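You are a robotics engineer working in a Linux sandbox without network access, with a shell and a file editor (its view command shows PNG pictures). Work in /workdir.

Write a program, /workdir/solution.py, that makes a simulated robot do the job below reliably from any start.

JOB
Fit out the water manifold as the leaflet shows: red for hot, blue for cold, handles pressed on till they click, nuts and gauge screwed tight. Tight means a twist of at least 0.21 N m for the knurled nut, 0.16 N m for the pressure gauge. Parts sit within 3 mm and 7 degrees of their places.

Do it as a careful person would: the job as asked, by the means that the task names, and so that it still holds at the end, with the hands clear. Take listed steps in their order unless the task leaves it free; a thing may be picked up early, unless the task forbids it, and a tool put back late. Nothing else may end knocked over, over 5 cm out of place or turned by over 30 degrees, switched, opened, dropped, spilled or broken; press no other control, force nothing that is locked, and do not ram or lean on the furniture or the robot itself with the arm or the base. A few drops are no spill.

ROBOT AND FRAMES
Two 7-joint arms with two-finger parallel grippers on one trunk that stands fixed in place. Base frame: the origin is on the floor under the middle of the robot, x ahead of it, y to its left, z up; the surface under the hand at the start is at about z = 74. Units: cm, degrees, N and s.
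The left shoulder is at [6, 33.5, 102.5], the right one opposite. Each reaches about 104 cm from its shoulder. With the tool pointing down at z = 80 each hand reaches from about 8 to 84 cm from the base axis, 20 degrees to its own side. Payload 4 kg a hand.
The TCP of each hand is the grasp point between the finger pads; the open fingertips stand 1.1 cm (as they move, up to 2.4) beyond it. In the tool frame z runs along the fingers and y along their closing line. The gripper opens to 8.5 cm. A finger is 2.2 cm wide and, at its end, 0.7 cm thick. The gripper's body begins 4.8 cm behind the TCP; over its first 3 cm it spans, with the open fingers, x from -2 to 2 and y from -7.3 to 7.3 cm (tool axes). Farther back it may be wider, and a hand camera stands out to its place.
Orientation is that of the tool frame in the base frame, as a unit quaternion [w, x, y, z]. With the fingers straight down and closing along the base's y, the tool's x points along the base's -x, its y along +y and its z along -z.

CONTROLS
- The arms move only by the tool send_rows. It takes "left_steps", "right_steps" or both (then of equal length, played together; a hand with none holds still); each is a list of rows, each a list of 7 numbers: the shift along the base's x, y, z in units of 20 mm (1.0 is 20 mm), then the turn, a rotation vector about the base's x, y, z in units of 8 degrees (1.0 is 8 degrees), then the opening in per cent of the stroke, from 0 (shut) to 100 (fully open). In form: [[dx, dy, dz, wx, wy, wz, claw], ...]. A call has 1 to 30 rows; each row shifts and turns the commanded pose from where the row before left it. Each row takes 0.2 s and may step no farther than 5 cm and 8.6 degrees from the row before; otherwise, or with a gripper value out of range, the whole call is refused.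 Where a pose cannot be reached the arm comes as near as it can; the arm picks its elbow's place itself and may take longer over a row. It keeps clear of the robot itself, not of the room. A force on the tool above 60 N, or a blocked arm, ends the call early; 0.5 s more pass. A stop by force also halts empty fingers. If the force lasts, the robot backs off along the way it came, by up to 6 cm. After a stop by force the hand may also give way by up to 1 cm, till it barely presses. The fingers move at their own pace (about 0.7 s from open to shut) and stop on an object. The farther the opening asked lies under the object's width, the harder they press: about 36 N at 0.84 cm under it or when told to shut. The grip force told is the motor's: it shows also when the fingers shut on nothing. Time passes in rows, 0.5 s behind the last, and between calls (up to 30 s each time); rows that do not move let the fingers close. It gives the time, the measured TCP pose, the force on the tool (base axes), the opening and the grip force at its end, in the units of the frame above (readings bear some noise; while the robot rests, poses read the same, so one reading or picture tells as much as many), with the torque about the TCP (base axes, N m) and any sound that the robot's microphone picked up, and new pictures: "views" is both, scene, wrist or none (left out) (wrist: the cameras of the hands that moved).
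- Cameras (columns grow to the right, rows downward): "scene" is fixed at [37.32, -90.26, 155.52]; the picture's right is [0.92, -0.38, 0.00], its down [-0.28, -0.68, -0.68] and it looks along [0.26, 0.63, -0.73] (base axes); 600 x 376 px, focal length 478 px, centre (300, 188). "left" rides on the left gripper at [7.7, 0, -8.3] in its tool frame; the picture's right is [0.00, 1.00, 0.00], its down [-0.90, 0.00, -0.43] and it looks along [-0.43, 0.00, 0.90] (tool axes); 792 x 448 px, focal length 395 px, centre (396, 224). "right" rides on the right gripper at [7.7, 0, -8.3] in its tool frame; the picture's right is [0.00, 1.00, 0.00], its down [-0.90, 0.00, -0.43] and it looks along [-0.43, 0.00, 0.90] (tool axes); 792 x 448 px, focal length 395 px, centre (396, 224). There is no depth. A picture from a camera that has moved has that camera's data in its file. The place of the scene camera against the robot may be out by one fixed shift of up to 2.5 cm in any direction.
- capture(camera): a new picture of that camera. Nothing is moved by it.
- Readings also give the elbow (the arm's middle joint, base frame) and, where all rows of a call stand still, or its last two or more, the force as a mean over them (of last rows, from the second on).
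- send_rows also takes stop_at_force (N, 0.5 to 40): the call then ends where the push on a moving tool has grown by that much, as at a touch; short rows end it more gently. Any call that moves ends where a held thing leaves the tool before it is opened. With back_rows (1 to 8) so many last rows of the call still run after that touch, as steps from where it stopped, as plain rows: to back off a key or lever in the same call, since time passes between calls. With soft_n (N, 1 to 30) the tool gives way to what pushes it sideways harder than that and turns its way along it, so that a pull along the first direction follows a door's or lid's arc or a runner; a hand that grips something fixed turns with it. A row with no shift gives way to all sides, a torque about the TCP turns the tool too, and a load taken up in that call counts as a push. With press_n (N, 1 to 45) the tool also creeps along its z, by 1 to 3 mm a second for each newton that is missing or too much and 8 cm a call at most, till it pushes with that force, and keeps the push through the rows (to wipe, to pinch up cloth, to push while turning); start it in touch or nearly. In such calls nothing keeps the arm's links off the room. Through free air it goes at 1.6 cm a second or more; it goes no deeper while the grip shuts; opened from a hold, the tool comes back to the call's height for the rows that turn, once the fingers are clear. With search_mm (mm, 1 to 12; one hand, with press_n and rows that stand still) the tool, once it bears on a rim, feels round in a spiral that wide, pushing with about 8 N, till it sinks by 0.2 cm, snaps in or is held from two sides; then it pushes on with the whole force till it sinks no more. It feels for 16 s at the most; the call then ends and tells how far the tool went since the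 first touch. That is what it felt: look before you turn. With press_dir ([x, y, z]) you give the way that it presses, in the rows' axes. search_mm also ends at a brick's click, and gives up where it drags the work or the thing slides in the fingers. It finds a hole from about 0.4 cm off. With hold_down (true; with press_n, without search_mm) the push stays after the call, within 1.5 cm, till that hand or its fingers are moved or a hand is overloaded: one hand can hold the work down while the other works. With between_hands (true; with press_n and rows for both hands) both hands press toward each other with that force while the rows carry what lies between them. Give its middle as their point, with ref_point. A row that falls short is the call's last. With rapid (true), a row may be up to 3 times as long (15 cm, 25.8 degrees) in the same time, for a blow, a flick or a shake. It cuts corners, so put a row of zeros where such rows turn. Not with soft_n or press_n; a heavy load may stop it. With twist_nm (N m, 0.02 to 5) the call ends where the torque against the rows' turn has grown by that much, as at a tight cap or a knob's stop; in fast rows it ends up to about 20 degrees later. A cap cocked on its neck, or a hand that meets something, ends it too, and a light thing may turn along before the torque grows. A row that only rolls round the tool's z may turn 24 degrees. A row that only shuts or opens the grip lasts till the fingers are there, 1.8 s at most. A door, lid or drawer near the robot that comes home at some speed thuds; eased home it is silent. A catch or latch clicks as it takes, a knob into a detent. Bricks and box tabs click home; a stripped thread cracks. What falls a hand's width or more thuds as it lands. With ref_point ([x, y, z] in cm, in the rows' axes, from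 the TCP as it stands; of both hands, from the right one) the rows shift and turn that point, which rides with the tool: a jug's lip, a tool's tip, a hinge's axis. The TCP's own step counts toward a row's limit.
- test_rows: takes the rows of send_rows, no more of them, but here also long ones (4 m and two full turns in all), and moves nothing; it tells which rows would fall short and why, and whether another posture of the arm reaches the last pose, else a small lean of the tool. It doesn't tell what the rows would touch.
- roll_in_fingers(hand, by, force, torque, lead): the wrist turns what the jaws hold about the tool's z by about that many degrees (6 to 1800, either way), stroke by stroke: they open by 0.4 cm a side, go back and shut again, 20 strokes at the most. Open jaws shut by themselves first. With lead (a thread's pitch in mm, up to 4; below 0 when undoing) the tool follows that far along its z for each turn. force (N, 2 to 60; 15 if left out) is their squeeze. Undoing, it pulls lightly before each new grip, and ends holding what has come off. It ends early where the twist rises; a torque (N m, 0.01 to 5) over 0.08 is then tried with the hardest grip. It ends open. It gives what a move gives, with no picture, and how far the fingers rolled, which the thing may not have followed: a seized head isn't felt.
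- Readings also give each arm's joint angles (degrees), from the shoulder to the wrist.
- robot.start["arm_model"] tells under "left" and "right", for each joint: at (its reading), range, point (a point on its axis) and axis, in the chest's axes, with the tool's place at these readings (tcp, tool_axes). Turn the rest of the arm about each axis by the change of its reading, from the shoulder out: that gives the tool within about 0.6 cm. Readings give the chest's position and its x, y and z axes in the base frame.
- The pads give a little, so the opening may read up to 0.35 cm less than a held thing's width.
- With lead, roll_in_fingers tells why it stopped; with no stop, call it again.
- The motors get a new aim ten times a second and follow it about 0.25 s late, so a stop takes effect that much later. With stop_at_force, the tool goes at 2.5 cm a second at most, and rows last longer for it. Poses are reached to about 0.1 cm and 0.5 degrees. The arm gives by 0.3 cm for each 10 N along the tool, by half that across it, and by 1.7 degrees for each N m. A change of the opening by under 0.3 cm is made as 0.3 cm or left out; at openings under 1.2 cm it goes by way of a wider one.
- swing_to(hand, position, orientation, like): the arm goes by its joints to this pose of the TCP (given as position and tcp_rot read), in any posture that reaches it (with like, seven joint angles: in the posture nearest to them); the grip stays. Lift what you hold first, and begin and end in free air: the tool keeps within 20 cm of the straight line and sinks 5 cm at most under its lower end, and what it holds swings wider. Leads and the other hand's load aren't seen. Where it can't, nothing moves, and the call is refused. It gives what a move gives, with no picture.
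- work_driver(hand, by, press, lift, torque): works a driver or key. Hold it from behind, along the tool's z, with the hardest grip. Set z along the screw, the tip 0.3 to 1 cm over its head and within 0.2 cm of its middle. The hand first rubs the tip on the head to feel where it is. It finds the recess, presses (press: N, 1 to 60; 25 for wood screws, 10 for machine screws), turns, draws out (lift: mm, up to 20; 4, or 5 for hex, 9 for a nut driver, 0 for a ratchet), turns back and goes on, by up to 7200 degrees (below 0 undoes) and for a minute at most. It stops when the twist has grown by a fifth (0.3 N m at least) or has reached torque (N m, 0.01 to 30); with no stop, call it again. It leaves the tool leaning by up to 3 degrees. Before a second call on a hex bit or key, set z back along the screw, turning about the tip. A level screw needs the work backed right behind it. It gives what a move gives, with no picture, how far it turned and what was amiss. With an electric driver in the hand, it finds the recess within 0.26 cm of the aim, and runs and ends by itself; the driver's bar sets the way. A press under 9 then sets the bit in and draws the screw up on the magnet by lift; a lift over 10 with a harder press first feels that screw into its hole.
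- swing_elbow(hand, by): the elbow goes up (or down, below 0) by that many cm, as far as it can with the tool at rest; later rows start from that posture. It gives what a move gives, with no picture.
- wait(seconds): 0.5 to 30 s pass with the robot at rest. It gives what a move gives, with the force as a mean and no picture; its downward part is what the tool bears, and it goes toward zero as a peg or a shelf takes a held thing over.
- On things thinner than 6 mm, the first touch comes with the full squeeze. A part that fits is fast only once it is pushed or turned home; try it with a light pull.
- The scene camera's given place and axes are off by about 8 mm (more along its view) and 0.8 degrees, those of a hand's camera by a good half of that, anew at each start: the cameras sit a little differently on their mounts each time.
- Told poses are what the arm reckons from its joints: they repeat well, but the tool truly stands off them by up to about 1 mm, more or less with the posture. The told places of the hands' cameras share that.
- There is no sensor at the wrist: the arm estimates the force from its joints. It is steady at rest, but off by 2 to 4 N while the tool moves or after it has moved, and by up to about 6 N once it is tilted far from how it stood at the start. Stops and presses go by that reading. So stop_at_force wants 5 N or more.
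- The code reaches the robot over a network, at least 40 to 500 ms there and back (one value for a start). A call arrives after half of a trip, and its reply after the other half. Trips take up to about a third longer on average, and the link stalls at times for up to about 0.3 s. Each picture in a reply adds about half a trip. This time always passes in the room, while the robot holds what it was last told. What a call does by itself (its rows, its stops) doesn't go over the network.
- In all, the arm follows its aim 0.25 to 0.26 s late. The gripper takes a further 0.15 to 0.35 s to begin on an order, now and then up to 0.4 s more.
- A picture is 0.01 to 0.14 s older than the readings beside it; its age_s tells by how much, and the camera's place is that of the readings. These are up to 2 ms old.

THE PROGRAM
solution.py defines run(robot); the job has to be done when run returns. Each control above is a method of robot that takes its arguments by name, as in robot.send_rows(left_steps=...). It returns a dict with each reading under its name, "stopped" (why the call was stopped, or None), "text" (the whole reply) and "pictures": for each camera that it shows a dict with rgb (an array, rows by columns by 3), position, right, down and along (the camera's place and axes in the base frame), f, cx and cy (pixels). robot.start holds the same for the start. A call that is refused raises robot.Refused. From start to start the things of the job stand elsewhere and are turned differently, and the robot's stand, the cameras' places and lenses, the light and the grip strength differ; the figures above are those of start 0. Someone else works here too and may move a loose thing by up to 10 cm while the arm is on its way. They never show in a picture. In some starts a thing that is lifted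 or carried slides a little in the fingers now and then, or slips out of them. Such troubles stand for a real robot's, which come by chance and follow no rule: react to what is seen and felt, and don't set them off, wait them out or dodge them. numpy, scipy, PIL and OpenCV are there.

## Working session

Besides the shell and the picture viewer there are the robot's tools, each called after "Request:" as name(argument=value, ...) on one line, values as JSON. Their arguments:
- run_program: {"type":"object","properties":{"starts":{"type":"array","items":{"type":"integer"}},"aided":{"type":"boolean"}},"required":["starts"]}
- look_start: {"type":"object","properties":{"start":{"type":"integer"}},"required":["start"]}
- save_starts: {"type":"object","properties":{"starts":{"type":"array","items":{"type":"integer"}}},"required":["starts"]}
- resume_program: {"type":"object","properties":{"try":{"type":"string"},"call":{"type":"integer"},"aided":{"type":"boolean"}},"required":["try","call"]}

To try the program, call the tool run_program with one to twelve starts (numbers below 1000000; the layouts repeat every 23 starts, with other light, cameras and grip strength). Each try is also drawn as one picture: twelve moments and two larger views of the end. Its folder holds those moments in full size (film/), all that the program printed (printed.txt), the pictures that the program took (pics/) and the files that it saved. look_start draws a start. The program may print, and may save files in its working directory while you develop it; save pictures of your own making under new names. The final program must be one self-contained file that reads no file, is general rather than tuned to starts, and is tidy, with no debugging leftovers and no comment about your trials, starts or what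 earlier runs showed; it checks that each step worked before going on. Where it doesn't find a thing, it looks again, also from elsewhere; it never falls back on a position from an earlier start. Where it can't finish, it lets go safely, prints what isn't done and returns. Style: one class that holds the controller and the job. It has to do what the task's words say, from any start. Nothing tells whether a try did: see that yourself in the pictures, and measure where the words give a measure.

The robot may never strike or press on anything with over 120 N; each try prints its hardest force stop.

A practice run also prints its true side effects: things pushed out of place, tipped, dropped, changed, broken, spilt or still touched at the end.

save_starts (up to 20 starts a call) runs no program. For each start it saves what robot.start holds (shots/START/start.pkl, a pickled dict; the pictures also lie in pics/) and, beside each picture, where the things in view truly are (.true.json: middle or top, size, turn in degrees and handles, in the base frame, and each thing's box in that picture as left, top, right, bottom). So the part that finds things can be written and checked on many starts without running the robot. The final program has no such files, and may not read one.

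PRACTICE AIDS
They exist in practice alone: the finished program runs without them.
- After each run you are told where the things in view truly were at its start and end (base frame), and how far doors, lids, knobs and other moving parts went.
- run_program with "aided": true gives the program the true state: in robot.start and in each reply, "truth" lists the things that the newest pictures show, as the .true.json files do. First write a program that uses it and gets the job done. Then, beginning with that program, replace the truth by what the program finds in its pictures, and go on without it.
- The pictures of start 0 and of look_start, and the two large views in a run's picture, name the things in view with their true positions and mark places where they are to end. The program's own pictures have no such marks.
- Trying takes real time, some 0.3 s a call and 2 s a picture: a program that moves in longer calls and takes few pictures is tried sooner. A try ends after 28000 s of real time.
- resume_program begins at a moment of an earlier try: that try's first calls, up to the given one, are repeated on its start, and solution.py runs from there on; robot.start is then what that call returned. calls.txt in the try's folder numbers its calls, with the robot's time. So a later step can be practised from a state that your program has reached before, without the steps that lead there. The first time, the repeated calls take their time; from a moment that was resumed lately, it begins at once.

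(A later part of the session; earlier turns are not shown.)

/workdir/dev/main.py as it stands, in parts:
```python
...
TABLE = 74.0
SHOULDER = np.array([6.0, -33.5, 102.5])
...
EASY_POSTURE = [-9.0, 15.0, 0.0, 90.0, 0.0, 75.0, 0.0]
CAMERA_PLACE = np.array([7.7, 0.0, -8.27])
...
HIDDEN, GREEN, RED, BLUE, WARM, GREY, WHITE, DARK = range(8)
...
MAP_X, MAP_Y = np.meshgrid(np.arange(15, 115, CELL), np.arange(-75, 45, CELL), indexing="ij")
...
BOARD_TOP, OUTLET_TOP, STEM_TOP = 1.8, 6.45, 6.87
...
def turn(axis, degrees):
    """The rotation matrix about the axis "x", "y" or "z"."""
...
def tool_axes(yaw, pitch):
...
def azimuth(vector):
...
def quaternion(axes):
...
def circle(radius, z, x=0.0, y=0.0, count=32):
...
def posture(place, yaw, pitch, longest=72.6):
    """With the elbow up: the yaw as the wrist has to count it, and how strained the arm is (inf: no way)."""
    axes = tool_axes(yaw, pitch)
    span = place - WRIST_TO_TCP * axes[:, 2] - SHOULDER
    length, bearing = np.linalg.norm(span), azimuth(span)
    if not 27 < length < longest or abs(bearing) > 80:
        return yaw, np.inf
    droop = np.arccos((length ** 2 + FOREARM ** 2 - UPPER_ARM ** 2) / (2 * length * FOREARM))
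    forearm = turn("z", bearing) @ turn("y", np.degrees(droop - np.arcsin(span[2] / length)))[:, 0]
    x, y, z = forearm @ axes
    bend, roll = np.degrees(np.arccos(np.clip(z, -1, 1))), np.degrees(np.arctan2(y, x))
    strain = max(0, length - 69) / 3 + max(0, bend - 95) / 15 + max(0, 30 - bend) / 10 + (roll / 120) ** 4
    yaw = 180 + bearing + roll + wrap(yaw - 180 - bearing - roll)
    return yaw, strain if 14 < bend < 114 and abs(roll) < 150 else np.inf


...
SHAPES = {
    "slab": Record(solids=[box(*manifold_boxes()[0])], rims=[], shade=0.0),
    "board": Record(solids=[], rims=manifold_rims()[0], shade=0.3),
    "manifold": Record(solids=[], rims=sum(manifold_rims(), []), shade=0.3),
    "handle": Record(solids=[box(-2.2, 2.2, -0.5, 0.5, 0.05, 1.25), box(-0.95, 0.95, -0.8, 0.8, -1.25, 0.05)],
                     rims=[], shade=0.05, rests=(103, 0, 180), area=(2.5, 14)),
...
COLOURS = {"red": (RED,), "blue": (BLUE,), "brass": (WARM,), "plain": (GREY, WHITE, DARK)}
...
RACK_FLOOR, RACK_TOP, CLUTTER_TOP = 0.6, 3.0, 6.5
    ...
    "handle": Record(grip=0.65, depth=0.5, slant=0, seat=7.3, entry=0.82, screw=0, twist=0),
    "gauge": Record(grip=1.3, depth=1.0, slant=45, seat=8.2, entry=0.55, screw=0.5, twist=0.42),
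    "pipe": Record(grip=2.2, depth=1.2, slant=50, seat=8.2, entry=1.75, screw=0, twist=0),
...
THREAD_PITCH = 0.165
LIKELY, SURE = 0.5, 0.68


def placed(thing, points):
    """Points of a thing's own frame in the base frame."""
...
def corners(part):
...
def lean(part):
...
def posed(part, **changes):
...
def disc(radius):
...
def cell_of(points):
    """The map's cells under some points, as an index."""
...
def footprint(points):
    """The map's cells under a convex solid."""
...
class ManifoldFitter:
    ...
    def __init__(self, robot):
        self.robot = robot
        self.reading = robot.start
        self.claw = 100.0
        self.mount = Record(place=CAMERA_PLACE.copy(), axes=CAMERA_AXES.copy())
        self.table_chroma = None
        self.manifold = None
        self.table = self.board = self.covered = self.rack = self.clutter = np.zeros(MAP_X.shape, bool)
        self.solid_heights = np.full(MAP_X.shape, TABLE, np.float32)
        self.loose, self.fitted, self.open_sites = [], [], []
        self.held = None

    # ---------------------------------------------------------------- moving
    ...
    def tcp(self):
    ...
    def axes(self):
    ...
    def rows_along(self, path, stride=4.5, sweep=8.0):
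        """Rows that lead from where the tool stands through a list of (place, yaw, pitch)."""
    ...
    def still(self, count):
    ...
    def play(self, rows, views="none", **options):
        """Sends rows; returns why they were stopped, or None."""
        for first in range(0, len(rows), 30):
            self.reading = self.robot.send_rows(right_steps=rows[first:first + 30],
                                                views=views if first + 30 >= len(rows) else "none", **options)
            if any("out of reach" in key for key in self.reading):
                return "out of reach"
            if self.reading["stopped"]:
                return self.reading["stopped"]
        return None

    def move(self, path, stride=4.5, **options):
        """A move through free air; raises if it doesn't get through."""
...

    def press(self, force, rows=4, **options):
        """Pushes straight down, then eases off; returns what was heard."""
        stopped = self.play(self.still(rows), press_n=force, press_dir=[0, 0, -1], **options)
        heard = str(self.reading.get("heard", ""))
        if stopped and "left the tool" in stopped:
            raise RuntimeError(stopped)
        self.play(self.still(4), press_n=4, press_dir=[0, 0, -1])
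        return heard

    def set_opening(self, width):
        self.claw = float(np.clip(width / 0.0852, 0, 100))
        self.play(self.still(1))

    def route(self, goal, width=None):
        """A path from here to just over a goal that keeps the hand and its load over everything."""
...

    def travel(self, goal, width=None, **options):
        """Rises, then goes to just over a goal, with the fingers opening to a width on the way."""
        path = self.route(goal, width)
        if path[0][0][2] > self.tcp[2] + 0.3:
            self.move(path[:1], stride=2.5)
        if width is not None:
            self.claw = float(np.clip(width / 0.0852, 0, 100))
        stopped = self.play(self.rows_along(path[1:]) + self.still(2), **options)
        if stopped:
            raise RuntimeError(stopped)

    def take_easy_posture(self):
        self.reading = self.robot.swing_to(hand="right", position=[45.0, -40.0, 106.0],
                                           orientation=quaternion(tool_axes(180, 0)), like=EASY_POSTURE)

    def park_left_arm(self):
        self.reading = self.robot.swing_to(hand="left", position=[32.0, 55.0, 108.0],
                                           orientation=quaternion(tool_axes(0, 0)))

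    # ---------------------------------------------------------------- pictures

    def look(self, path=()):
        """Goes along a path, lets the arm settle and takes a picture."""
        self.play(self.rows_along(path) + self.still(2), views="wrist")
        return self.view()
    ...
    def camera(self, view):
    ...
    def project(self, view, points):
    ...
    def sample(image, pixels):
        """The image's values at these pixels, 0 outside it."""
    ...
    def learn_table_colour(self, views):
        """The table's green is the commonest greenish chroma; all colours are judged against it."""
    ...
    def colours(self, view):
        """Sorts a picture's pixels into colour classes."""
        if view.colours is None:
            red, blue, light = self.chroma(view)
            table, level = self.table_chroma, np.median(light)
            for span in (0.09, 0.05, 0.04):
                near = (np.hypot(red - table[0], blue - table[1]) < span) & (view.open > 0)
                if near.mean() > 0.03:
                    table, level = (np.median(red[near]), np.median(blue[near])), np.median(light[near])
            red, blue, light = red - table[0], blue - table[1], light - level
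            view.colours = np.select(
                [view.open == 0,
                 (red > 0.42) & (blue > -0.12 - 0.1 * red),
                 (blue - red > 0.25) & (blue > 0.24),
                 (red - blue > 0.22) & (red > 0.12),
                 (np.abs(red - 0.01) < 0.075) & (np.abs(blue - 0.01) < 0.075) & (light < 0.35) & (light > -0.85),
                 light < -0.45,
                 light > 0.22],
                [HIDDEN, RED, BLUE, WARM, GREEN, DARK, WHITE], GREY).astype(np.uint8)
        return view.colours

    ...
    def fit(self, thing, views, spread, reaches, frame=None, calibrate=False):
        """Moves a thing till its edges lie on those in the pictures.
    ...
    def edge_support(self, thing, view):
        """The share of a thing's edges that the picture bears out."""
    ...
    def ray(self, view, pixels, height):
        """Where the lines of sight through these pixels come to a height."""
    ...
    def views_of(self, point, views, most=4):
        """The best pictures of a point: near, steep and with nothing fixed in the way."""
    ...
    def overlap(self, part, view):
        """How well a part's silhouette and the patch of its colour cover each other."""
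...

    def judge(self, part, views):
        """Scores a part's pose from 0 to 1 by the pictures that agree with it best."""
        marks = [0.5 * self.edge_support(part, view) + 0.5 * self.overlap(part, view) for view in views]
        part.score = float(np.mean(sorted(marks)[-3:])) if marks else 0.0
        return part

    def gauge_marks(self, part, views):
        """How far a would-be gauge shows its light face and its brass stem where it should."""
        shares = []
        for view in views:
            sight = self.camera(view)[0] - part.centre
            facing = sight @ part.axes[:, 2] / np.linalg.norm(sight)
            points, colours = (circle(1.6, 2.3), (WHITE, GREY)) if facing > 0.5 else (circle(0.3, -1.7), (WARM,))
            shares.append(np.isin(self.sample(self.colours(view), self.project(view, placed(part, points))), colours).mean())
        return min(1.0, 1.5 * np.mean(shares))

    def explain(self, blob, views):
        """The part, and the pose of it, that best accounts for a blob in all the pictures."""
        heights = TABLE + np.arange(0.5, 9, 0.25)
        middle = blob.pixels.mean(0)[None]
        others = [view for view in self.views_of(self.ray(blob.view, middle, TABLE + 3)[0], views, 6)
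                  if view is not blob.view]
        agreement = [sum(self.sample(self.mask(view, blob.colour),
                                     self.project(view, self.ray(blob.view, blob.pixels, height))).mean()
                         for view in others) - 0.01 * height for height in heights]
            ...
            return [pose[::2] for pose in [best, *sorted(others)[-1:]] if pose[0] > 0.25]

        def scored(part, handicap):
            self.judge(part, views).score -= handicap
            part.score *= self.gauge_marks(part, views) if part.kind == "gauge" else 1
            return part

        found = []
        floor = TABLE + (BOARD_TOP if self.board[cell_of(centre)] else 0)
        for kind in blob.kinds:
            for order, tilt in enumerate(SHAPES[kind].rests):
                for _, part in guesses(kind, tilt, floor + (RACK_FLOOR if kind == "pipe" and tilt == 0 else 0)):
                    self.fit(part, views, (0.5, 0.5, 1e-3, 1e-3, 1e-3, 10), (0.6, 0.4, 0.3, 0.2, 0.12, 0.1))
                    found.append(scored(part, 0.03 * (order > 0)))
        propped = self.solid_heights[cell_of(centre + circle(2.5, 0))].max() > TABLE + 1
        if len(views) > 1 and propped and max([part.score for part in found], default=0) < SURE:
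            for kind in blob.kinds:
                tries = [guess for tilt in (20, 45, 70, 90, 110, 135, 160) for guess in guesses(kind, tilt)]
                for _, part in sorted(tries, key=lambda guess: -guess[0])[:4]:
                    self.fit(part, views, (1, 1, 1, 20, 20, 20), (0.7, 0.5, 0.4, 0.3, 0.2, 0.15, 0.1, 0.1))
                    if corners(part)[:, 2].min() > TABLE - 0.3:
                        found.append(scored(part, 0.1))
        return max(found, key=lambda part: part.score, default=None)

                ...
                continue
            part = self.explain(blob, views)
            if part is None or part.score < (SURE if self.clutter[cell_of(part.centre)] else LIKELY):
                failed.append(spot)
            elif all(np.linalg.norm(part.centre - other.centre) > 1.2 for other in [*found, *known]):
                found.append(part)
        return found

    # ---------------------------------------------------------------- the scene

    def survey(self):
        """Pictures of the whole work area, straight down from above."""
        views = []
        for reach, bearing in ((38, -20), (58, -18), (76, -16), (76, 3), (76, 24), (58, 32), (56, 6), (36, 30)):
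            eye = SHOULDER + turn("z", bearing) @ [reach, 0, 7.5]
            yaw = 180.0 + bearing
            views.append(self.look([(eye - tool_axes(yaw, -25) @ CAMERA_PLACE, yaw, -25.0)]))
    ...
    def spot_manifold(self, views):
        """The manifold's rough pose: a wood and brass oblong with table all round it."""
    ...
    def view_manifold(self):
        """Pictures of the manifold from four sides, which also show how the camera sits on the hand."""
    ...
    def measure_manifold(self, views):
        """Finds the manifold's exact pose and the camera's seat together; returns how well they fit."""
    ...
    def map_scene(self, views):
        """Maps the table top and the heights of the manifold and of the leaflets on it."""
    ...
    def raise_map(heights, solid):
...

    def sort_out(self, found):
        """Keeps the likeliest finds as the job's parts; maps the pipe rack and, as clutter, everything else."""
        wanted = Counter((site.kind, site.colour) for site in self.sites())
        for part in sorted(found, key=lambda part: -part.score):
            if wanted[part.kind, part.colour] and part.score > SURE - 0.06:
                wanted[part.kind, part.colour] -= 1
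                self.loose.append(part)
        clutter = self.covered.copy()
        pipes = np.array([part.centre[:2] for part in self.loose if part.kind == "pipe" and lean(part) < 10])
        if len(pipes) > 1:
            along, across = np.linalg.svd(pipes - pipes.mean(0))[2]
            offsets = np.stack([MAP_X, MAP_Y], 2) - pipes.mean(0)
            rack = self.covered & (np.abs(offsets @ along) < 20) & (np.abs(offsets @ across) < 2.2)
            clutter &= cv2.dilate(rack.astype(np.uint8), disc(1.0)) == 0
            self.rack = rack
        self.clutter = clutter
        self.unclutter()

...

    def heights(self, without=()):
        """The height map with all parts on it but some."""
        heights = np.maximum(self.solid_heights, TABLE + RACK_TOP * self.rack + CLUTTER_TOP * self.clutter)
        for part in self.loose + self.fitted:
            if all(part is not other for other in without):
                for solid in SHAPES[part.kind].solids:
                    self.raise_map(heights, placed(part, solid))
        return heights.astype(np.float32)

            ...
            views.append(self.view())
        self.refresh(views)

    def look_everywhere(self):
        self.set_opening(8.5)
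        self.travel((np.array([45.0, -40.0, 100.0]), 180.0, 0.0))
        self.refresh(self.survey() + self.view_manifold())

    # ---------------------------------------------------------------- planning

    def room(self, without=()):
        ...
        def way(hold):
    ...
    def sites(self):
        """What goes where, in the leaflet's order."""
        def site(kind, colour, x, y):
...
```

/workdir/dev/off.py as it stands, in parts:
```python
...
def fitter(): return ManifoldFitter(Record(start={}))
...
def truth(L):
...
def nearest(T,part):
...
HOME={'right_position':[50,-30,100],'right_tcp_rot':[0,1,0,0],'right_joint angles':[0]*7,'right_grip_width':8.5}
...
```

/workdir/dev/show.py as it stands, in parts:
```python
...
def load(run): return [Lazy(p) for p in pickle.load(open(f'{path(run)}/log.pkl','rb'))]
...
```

```bash
cd /workdir && cat > tmp/c7.py <<'E'
import glob,pickle,numpy as np
for d in sorted(glob.glob('runs/016_start*'),key=lambda d:int(d.split('start')[1])):
    C=pickle.load(open(d+'/calls.pkl','rb')); J=np.array([c['right_joint angles'] for c in C if 'right_joint angles' in c])
    print(d[14:],'J3',np.round(J[14::45,2]).astype(int).tolist(),'|J1|max',int(abs(J[2:,0]).max()),'J7',int(J[2:,6].min()),int(J[2:,6].max()))
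E
python tmp/c7.py; python dev/calls.py 016_start7 "range(1,14)" J | sed 's/{.*//' | cut -c1-150
```

```text
0 J3 [48, 35, 29, 60, 57, 68, 68, 42, 60, 79, 43, 79, 43, 53, 81, 43] |J1|max 71 J7 -112 134
2 J3 [-10, 10, 26, 1, -30, 16, 0, 0, 22, -30, -30, -22, 27, 27, 14] |J1|max 66 J7 -115 125
3 J3 [-1, 6, -17, 41, 64, 34, 53, 51, 51, 18, 20, 25, 62, 39, 38, 30, 54] |J1|max 60 J7 -125 125
4 J3 [11, 24, 43, 76, 41, 56, 38, 34, 39, 6, 48, 10, 56, 7, 42, 6, 18] |J1|max 59 J7 -116 143
5 J3 [14, 65, 58, 62, -14, -14, -1, 20, -13, -14, -30, 40] |J1|max 175 J7 -162 150
6 J3 [25, 4, 49, 46, 61, 43, 46, 44, 17, 23, 22, 19, 27, 66] |J1|max 59 J7 -126 142
7 J3 [-10, -4, 7, 10, 12, -17, 1, 10, -4, -2, -28, -31, -1, -14, -17] |J1|max 84 J7 -132 118
8 J3 [-9, -59, 21, 15, 26, 34, 28, 37, 37, 34, 33, 59, 19, 21, 63] |J1|max 84 J7 -120 117
9 J3 [35, 31, 31, 34, 31, 6, 27, 33, 22, -6, 24, -5, 12, -4, 17, -10, -4] |J1|max 53 J7 -120 136
10 J3 [26, 21, 27, 52, -11, 4, 40, 46, 62, 29, 42, 71, 55, 45, 34] |J1|max 67 J7 -119 126
11 J3 [30, 28, 45, 103, 96, -6, -5, -7, -38, -28, -6, -26, 18, -28, -28] |J1|max 175 J7 -163 139
14 J3 [25, 18, 14, 12, 6, -33, -31, -25, -58, -49, -58, -52, -47, -54] |J1|max 60 J7 -140 119
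1 study_scene swing_to position=[45.0, -40.0, 106.0] orientati=[0.0, 1.0, -6.123233995736766e-17, 0.0] like=[-9.0, 15.0, 0.0, 90.0, 0.0, 75.0, 0.0] t2
2 study_scene  right_ste=7 t24 [ 38.41 -45.37  99.23] y-200 p-25.2 w8.52 F [-1. -3.  2.] ('J', [-24, -7, -2, 129, -1, 32, 3])  
3 study_scene  right_ste=7 t27 [ 57.91 -50.34  99.27] y-198 p-24.9 w8.52 F [-0. -2.  0.] ('J', [-20, 20, -2, 99, 0, 37, 0])  
4 study_scene  right_ste=7 t29 [ 75.66 -53.52  99.23] y-196 p-25.3 w8.52 F [-0. -2.  0.] ('J', [-17, 43, -1, 58, 0, 54, 1])  
5 study_scene  right_ste=8 t31 [ 78.43 -29.65  99.24] y-177 p-24.7 w8.52 F [ 1. -1.  0.] ('J', [1, 43, -4, 58, 4, 55, -2])  
6 study_scene  right_ste=8 t33 [72.28 -4.03 99.21] y-156 p-25.1 w8.52 F [ 0. -1.  0.] ('J', [20, 43, -8, 59, 7, 54, -4])  
7 study_scene  right_ste=7 t35 [52.22 -4.66 99.3 ] y-148 p-25.0 w8.52 F [0. 0. 2.] ('J', [22, 19, -12, 99, 7, 37, -5])  
8 study_scene  right_ste=8 t38 [ 58.25 -28.    99.23] y-174 p-25.1 w8.52 F [-0. -2. -0.] ('J', [2, 17, -4, 103, 1, 35, 0])  
9 study_scene  right_ste=8 t40 [ 34.12 -17.26  99.27] y-150 p-25.1 w8.52 F [0. 0. 0.] ('J', [10, -10, -15, 132, -8, 34, 11])  
10 study_scene  right_ste=13 t44 [ 59.6  -13.53  92.96] y-80 p0.4 w8.52 F [ 0. -1. -0.] ('J', [14, 41, -12, 69, 9, 70, 74])  
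11 study_scene  right_ste=14 t48 [ 59.46 -13.53  92.94] y-160 p-0.1 w8.52 F [ 1. -0. -1.] ('J', [23, 40, 6, 70, -4, 70, 3])  
12 study_scene  right_ste=14 t51 [ 59.47 -13.48  93.09] y-240 p-0.0 w8.52 F [-0.  1.  1.] ('J', [33, 41, 25, 70, -17, 72, -68])  
13 study_scene  right_ste=12 t54 [ 59.44 -13.55  93.01] y50 p0.2 w8.52 F [ 0. -2. -1.] ('J', [41, 44, 42, 70, -29, 75, -130])  
```

```bash
cd /workdir && cp dev/main.py dev/main_v1.py && python - <<'E'
s=open('dev/main.py').read()
def sub(old,new,count=1):
    global s
    assert s.count(old)>=1,old
    s=s.replace(old,new,count)
def between(a,b,new):
    global s
    i=s.index(a); j=s.index(b,i)
    s=s[:i]+new+s[j:]

sub('abs(roll) < 150','abs(roll) < 158')
sub('''screw=0.5, twist=0.42),''','''screw=0.5, twist=0.4),''')
sub('''LIKELY, SURE = 0.5, 0.68
''','''
# Scores of a find: worth a try if there is no better one, good enough, beyond doubt.
LIKELY, SURE, CERTAIN = 0.52, 0.66, 0.78

# Ever tighter ways to take a part: the room kept round the pads and round the rest of the hand,
# and how much wider than the part the fingers open.
SQUEEZES = (Record(pads=0.5, body=0.75, play=1.6, cost=0.0), Record(pads=0.25, body=0.5, play=0.9, cost=1.5),
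            Record(pads=0.0, body=0.25, play=0.6, cost=5.0))
PITCHES = (0, -4, -8, -12, -16, -24, -32, -39, -45, -50, -54, -58, 8, 16, 24, 32, 39, 45)
''')
sub('''        self.loose, self.fitted, self.open_sites = [], [], []
        self.held = None
''','''        self.loose, self.fitted, self.open_sites, self.misses = [], [], [], []
        self.held = None
        self.heard = ""
''')
sub('''            if any("out of reach" in key for key in self.reading):''','''            self.heard += str(self.reading.get("heard", ""))
            if any("out of reach" in key for key in self.reading):''')
between('    def press(self','    def set_opening','''    def press(self, force, **options):
        """Pushes straight down, then eases off."""
        for push, rows, extras in ((force, 6, options), (4, 4, {})):
            stopped = self.play(self.still(rows), press_n=push, press_dir=[0, 0, -1], **extras)
            if stopped and "left the tool" in stopped:
                raise RuntimeError(stopped)

    def rise_to(self, height):
        """Goes straight up, as far as the arm can."""
        if self.tcp[2] < height:
            self.play(self.rows_along([(np.r_[self.tcp[:2], height], self.yaw, self.pitch)], 2.5))

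''')
between('    def travel(self','    def park_left_arm','''    def travel(self, goal, width=None, **options):
        """Rises, then goes to just over a goal, with the fingers opening to a width on the way."""
        path = self.route(goal, width)
        if path[0][0][2] > self.tcp[2] + 0.3:
            self.move(path[:1], stride=2.5)
        joints = self.reading["right_joint angles"]
        if abs(joints[0]) > 100:
            self.take_easy_posture()
            path = self.route(goal, width)
        elif abs(joints[2]) > 25:
            self.reading = self.robot.swing_elbow(hand="right", by=30)
        if width is not None:
            self.claw = float(np.clip(width / 0.0852, 0, 100))
        stopped = self.play(self.rows_along(path[1:]) + self.still(2), **options)
        if stopped:
            raise RuntimeError(stopped)

    def take_easy_posture(self):
        """Swings the arm, high over the table, to where its elbow is up and its wrist is not twisted."""
        self.rise_to(TABLE + 26)
        self.reading = self.robot.swing_to(hand="right", position=[45.0, -40.0, 106.0],
                                           orientation=quaternion(tool_axes(180, 0)), like=EASY_POSTURE)

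''')
sub('''            red, blue, light = red - table[0], blue - table[1], light - level
''','''            red, blue, light = red - table[0], blue - table[1], light - level
            view.light = light
''')
between('    def judge(self','    def explain','''    def judge(self, part, views):
        """Scores a part's pose from 0 to 1 by the pictures that agree with it best."""
        marks = sorted((0.5 * self.edge_support(part, view) + 0.5 * self.overlap(part, view) for view in views), reverse=True)
        part.score = float(np.average(marks[:3], weights=(3, 2, 1)[:len(marks)])) if marks else 0.0
        return part

    def likeness(self, part, views):
        """How far a would-be gauge shows its white face or brass stem, and a would-be nut its bright steel."""
        if part.kind not in ("gauge", "nut"):
            return 1.0
        shares = []
        for view in views:
            colours, sight = self.colours(view), self.camera(view)[0] - part.centre
            facing = sight @ part.axes[:, 2] / np.linalg.norm(sight)
            if part.kind == "nut":
                image, points = view.light > -0.2, circle(1.3, 1.2 * np.sign(facing) if abs(facing) > 0.5 else 0)
            elif facing > 0.5:
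                image, points = view.light > 0.4, circle(1.6, 2.3)
            else:
                image, points = colours == WARM, circle(0.3, -1.7)
            shares.append(self.sample(image, self.project(view, placed(part, points))).mean())
        return min(1.0, 0.3 + np.mean(sorted(shares)[-2:])) * (1.08 if part.kind == "gauge" else 1.0)

''')
sub('''            self.judge(part, views).score -= handicap
            part.score *= self.gauge_marks(part, views) if part.kind == "gauge" else 1
            return part
''','''            part.score = self.judge(part, views).score * self.likeness(part, views) - handicap
            return part
''')
sub('''        floor = TABLE + (BOARD_TOP if self.board[cell_of(centre)] else 0)
''','''        floor = TABLE + (BOARD_TOP if self.board[cell_of(centre)] else 0)
        racked = self.rack[cell_of(centre)] or not self.rack.any()
''')
sub('''(RACK_FLOOR if kind == "pipe" and tilt == 0 else 0)):''','''RACK_FLOOR * (kind == "pipe" and tilt == 0 and racked)):''')
sub('''found.append(scored(part, 0.03 * (order > 0)))''','''found.append(scored(part, 0.04 * (order > 0)))''')
between('        return max(found, key=lambda part: part.score, default=None)','    # ---------------------------------------------------------------- the scene','''        return max(found, key=lambda part: part.score, default=Record(kind=None, colour=blob.colour, centre=centre, score=0.0))

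    def detect(self, views):
        """What the pictures show on the table besides the known loose parts, likeliest first."""
        found, tried = [], []
        blobs = [blob for view in views for colour in COLOURS for blob in self.blobs(view, colour)]
        for blob in sorted(blobs, key=lambda blob: (blob.colour == "plain", blob.rank)):
            middle = blob.pixels.mean(0)
            spot = self.ray(blob.view, middle[None], TABLE + 1.5)[0]
            settled = self.loose + [part for part in found if part.score > CERTAIN]
            hulls = [cv2.convexHull(self.project(blob.view, corners(part)).astype(np.float32))
                     for part in settled if blob.colour in (part.colour, "plain") or part.kind == "gauge"]
            if (all(cv2.pointPolygonTest(hull, tuple(middle), True) < -2 for hull in hulls)
                    and sum(colour == blob.colour and np.linalg.norm(spot - other) < 2.5 for colour, other in tried) < 3):
                tried.append((blob.colour, spot))
                found.append(self.explain(blob, views))
        kept = []
        for part in sorted(found, key=lambda part: -part.score):
            if all(np.linalg.norm(part.centre - other.centre) > (2.6 if other.kind == "gauge" else 1.5)
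                   for other in self.loose + kept):
                kept.append(part)
        return kept

''')
between('    def sort_out(self','    def heights(self','''    def map_clutter(self):
        """Maps the pipe rack and, as clutter, all else that covers the table."""
        self.clutter = self.covered.copy()
        pipes = np.array([part.centre[:2] for part in self.loose if part.kind == "pipe" and lean(part) < 10])
        if len(pipes) > 1:
            along, across = np.linalg.svd(pipes - pipes.mean(0))[2]
            offsets = np.stack([MAP_X, MAP_Y], 2) - pipes.mean(0)
            self.rack = self.covered & (np.abs(offsets @ along) < 20) & (np.abs(offsets @ across) < 2.2)
            self.clutter &= cv2.dilate(self.rack.astype(np.uint8), disc(1.0)) == 0
        self.unclutter()

    def unclutter(self):
        """Takes what has turned out to be a part off the map of the clutter."""
        for part in self.loose:
            self.clutter = self.clutter & (cv2.dilate(footprint(corners(part)).astype(np.uint8), disc(1.5)) == 0)
        self.clutter = cv2.morphologyEx(self.clutter.astype(np.uint8), cv2.MORPH_OPEN, disc(0.5)) > 0

''')
between('    def heights(self','    # ---------------------------------------------------------------- planning','''    def heights(self, parts=None):
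        """The height map with some parts on it, or all."""
        heights = np.maximum(self.solid_heights, TABLE + RACK_TOP * self.rack + CLUTTER_TOP * self.clutter)
        for part in self.loose + self.fitted if parts is None else parts:
            for solid in SHAPES[part.kind].solids:
                self.raise_map(heights, placed(part, solid))
        return heights.astype(np.float32)

    def study_scene(self):
        """Finds the manifold and the parts, and maps what is in the way."""
        self.park_left_arm()
        for _ in range(3):
            self.take_easy_posture()
            views = self.survey()
            self.learn_table_colour(views)
            self.manifold = self.spot_manifold(views)
            views += self.view_manifold()
            if self.measure_manifold(views) > 0.55:
                break
        else:
            raise RuntimeError("the manifold was not found")
        self.open_sites = self.sites()
        self.map_scene(views)
        doubts = self.take_stock(views)
        self.map_clutter()
        self.clear_up(doubts)

    def refit(self, part, views):
        """A copy of a loose part, corrected and scored by new pictures."""
        spread = (0.4, 0.4, 1e-3, 1e-3, 1e-3, 8) if part.level else (0.15, 0.15, 0.1, 3, 3, 3)
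        return self.judge(self.fit(posed(part), views, spread, (0.5, 0.3, 0.2, 0.12, 0.08, 0.08)), views)

    def missing(self):
        """How many parts of each kind and colour are wanted and not found."""
        return (Counter((site.kind, site.colour) for site in self.open_sites)
                - Counter((part.kind, part.colour) for part in self.loose))

    def take_stock(self, views, least=SURE):
        """Brings the list of loose parts up to date with new pictures; returns the finds that stay in doubt."""
        kept, shaky = [], []
        for part in self.loose:
            seen = self.views_of(part.centre, views)
            checked = self.refit(part, seen) if seen else part
            if not seen or checked.score > SURE:
                kept.append(checked)
            elif checked.score > 0.4 or len(seen) < 2:
                shaky.append(posed(part, score=SURE + 0.001))
        self.loose, doubts = kept, []
        for part in sorted(self.detect(views) + shaky, key=lambda part: -part.score):
            if all(np.linalg.norm(part.centre - other.centre) > 1.5 for other in self.loose):
                wanted = part.score > least and self.missing()[part.kind, part.colour]
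                (self.loose if wanted else doubts).append(part)
        self.unclutter()
        return doubts

    def look_around(self, point, least=SURE):
        """Looks at a place from three sides, and takes stock."""
        views, bearing = [], azimuth(point - SHOULDER)
        for side in (-60, 0, 60):
            yaw = 180 + bearing + side
            eye = np.r_[point[:2], TABLE + 30] + turn("z", bearing + 1.5 * side) @ [-3 if side == 0 else 8, 0, 0]
            for _ in range(12):
                place = eye - tool_axes(yaw, -20) @ CAMERA_PLACE
                if posture(place, yaw, -20)[1] < 1.5:
                    break
                eye = eye + 0.12 * (np.array([55, -30, eye[2]]) - eye)
            self.travel((place, yaw, -20.0), 8.5, views="wrist")
            views.append(self.view())
        return self.take_stock(views, least)

    def clear_up(self, doubts, least=SURE):
        """Looks closer at doubtful finds while a part of their colour is missing."""
        for _ in range(6):
            colours = {colour for _, colour in self.missing()}
            doubts = [part for part in doubts if part.colour in colours]
            if not doubts:
                break
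            point = min(doubts, key=lambda part: np.linalg.norm(part.centre - self.manifold.centre) / 100 - part.score).centre
            self.look_around(point, least)
            doubts = [part for part in doubts if np.linalg.norm(part.centre - point) > 7]

    def look_everywhere(self, least=SURE):
        self.travel((np.array([45.0, -40.0, 100.0]), 180.0, 0.0), 8.5)
        self.clear_up(self.take_stock(self.survey() + self.view_manifold(), least), least)

''')
open('dev/main.py','w').write(s)
E
cat > tmp/a2.py <<'E'
exec(open('dev/off.py').read())
from multiprocessing import Pool
def job(r):
    import io,contextlib
    o=io.StringIO()
    with contextlib.redirect_stdout(o):
        L=load(r)[:12]; f=fitter(); f.reading=dict(HOME)
        V=views(f,L); f.learn_table_colour(V[:8]); f.manifold=f.spot_manifold(V[:8]); sup=f.measure_manifold(V); t=time.time()
        f.open_sites=f.sites(); f.map_scene(V); doubts=f.take_stock(V); f.map_clutter()
        print(r[4:],len(f.loose),round(time.time()-t),'s','doubts',[f'{p.kind}{p.score:.2f}' for p in doubts[:2]],'min %.2f'%min(p.score for p in f.loose),[f'{p.centre[:2].round()} l{lean(p):.0f} {p.score:.2f}' for p in f.loose if p.kind=='gauge'])
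        T=truth(L); used=set()
        for p in f.loose:
            t=nearest(T,p)
            if (t is None and p.kind!='gauge') or t and np.linalg.norm(p.centre-t['centre'])>0.35: print('   ',p.kind,p.colour,p.centre.round(1),round(lean(p)),round(p.score,2),'' if t is None else p.centre-t['centre'])
            if t: used.add(id(t))
        for t in T:
            if id(t) not in used and any(k in t['name'] for k in('handle','nut','gauge','ferrule',' pipe')): print('    MISSED',t['name'],t['centre'])
        pickle.dump({k:v for k,v in vars(f).items() if k!='robot'},open(f'tmp/state_{r}.pkl','wb'))
    return o.getvalue()
if __name__=='__main__':
    cv2.setNumThreads(1)
    rs=[d[5:] for a in sys.argv[1:] for d in sorted(glob.glob(f'runs/{a}'),key=lambda d:int(d.split('start')[1]))]
    with Pool(2) as P:
        for s in P.imap(job,rs): print(s,end='')
E
python tmp/a2.py '013_*' '016_*' '018_*' 2>&1 | cut -c1-150
```

```text
start1 17 5 s doubts ['ferrule0.58', 'nut0.44'] min 0.67 ['[78.  5.] l0 0.81']
start0 17 6 s doubts ['ferrule0.67', 'pipe0.61'] min 0.77 ['[70. -9.] l0 0.83']
start2 17 5 s doubts ['gauge0.53', 'nut0.53'] min 0.80 ['[ 52. -10.] l0 0.85']
start3 17 4 s doubts ['gauge0.52', 'gauge0.48'] min 0.80 ['[78. 14.] l0 0.87']
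start4 17 5 s doubts ['nut0.47', 'nut0.46'] min 0.79 ['[ 76. -11.] l0 0.85']
start5 17 5 s doubts ['handle0.61', 'nut0.56'] min 0.80 ['[68.  9.] l0 0.92']
start6 17 4 s doubts ['nut0.43', 'gauge0.39'] min 0.77 ['[76. 14.] l0 0.86']
start7 17 4 s doubts ['ferrule0.52', 'nut0.46'] min 0.81 ['[60.  4.] l0 0.87']
start8 17 5 s doubts ['nut0.43', 'ferrule0.40'] min 0.72 ['[91. -1.] l90 0.80']
start9 17 5 s doubts ['handle0.56', 'gauge0.40'] min 0.77 ['[57. -4.] l0 0.86']
start10 17 4 s doubts ['pipe0.62', 'handle0.37'] min 0.77 ['[46.  4.] l0 0.93']
start11 17 5 s doubts ['nut0.59', 'nut0.49'] min 0.82 ['[ 52. -10.] l0 0.90']
start14 17 5 s doubts ['gauge0.56', 'ferrule0.56'] min 0.78 ['[ 76. -11.] l90 0.82']
start12 17 6 s doubts ['ferrule0.52', 'gauge0.50'] min 0.80 ['[ 74. -14.] l0 0.82']
start13 17 5 s doubts ['nut0.46', 'nut0.38'] min 0.78 ['[ 76. -14.] l0 0.82']
start15 17 4 s doubts ['nut0.46', 'nut0.40'] min 0.80 ['[ 73. -13.] l0 0.80']
start16 17 8 s doubts ['handle0.59', 'gauge0.57'] min 0.75 ['[ 72. -24.] l0 0.75']
start17 17 5 s doubts ['nut0.59', 'nut0.38'] min 0.75 ['[84. 10.] l0 0.75']
start18 17 4 s doubts ['ferrule0.47', 'nut0.41'] min 0.78 ['[55. 18.] l0 0.78']
    pipe red [50.6 13.3 78.1] 0 0.82 [ 0.15 -0.37 -0.  ]
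start19 17 5 s doubts ['gauge0.41', 'gauge0.39'] min 0.80 ['[85.  2.] l0 0.88']
start20 17 6 s doubts ['nut0.52', 'gauge0.43'] min 0.78 ['[82.  5.] l0 0.84']
start21 16 5 s doubts ['ferrule0.72', 'ferrule0.50'] min 0.77 []
start22 17 5 s doubts ['nut0.40', 'nut0.39'] min 0.74 ['[44. -0.] l0 0.95']
```

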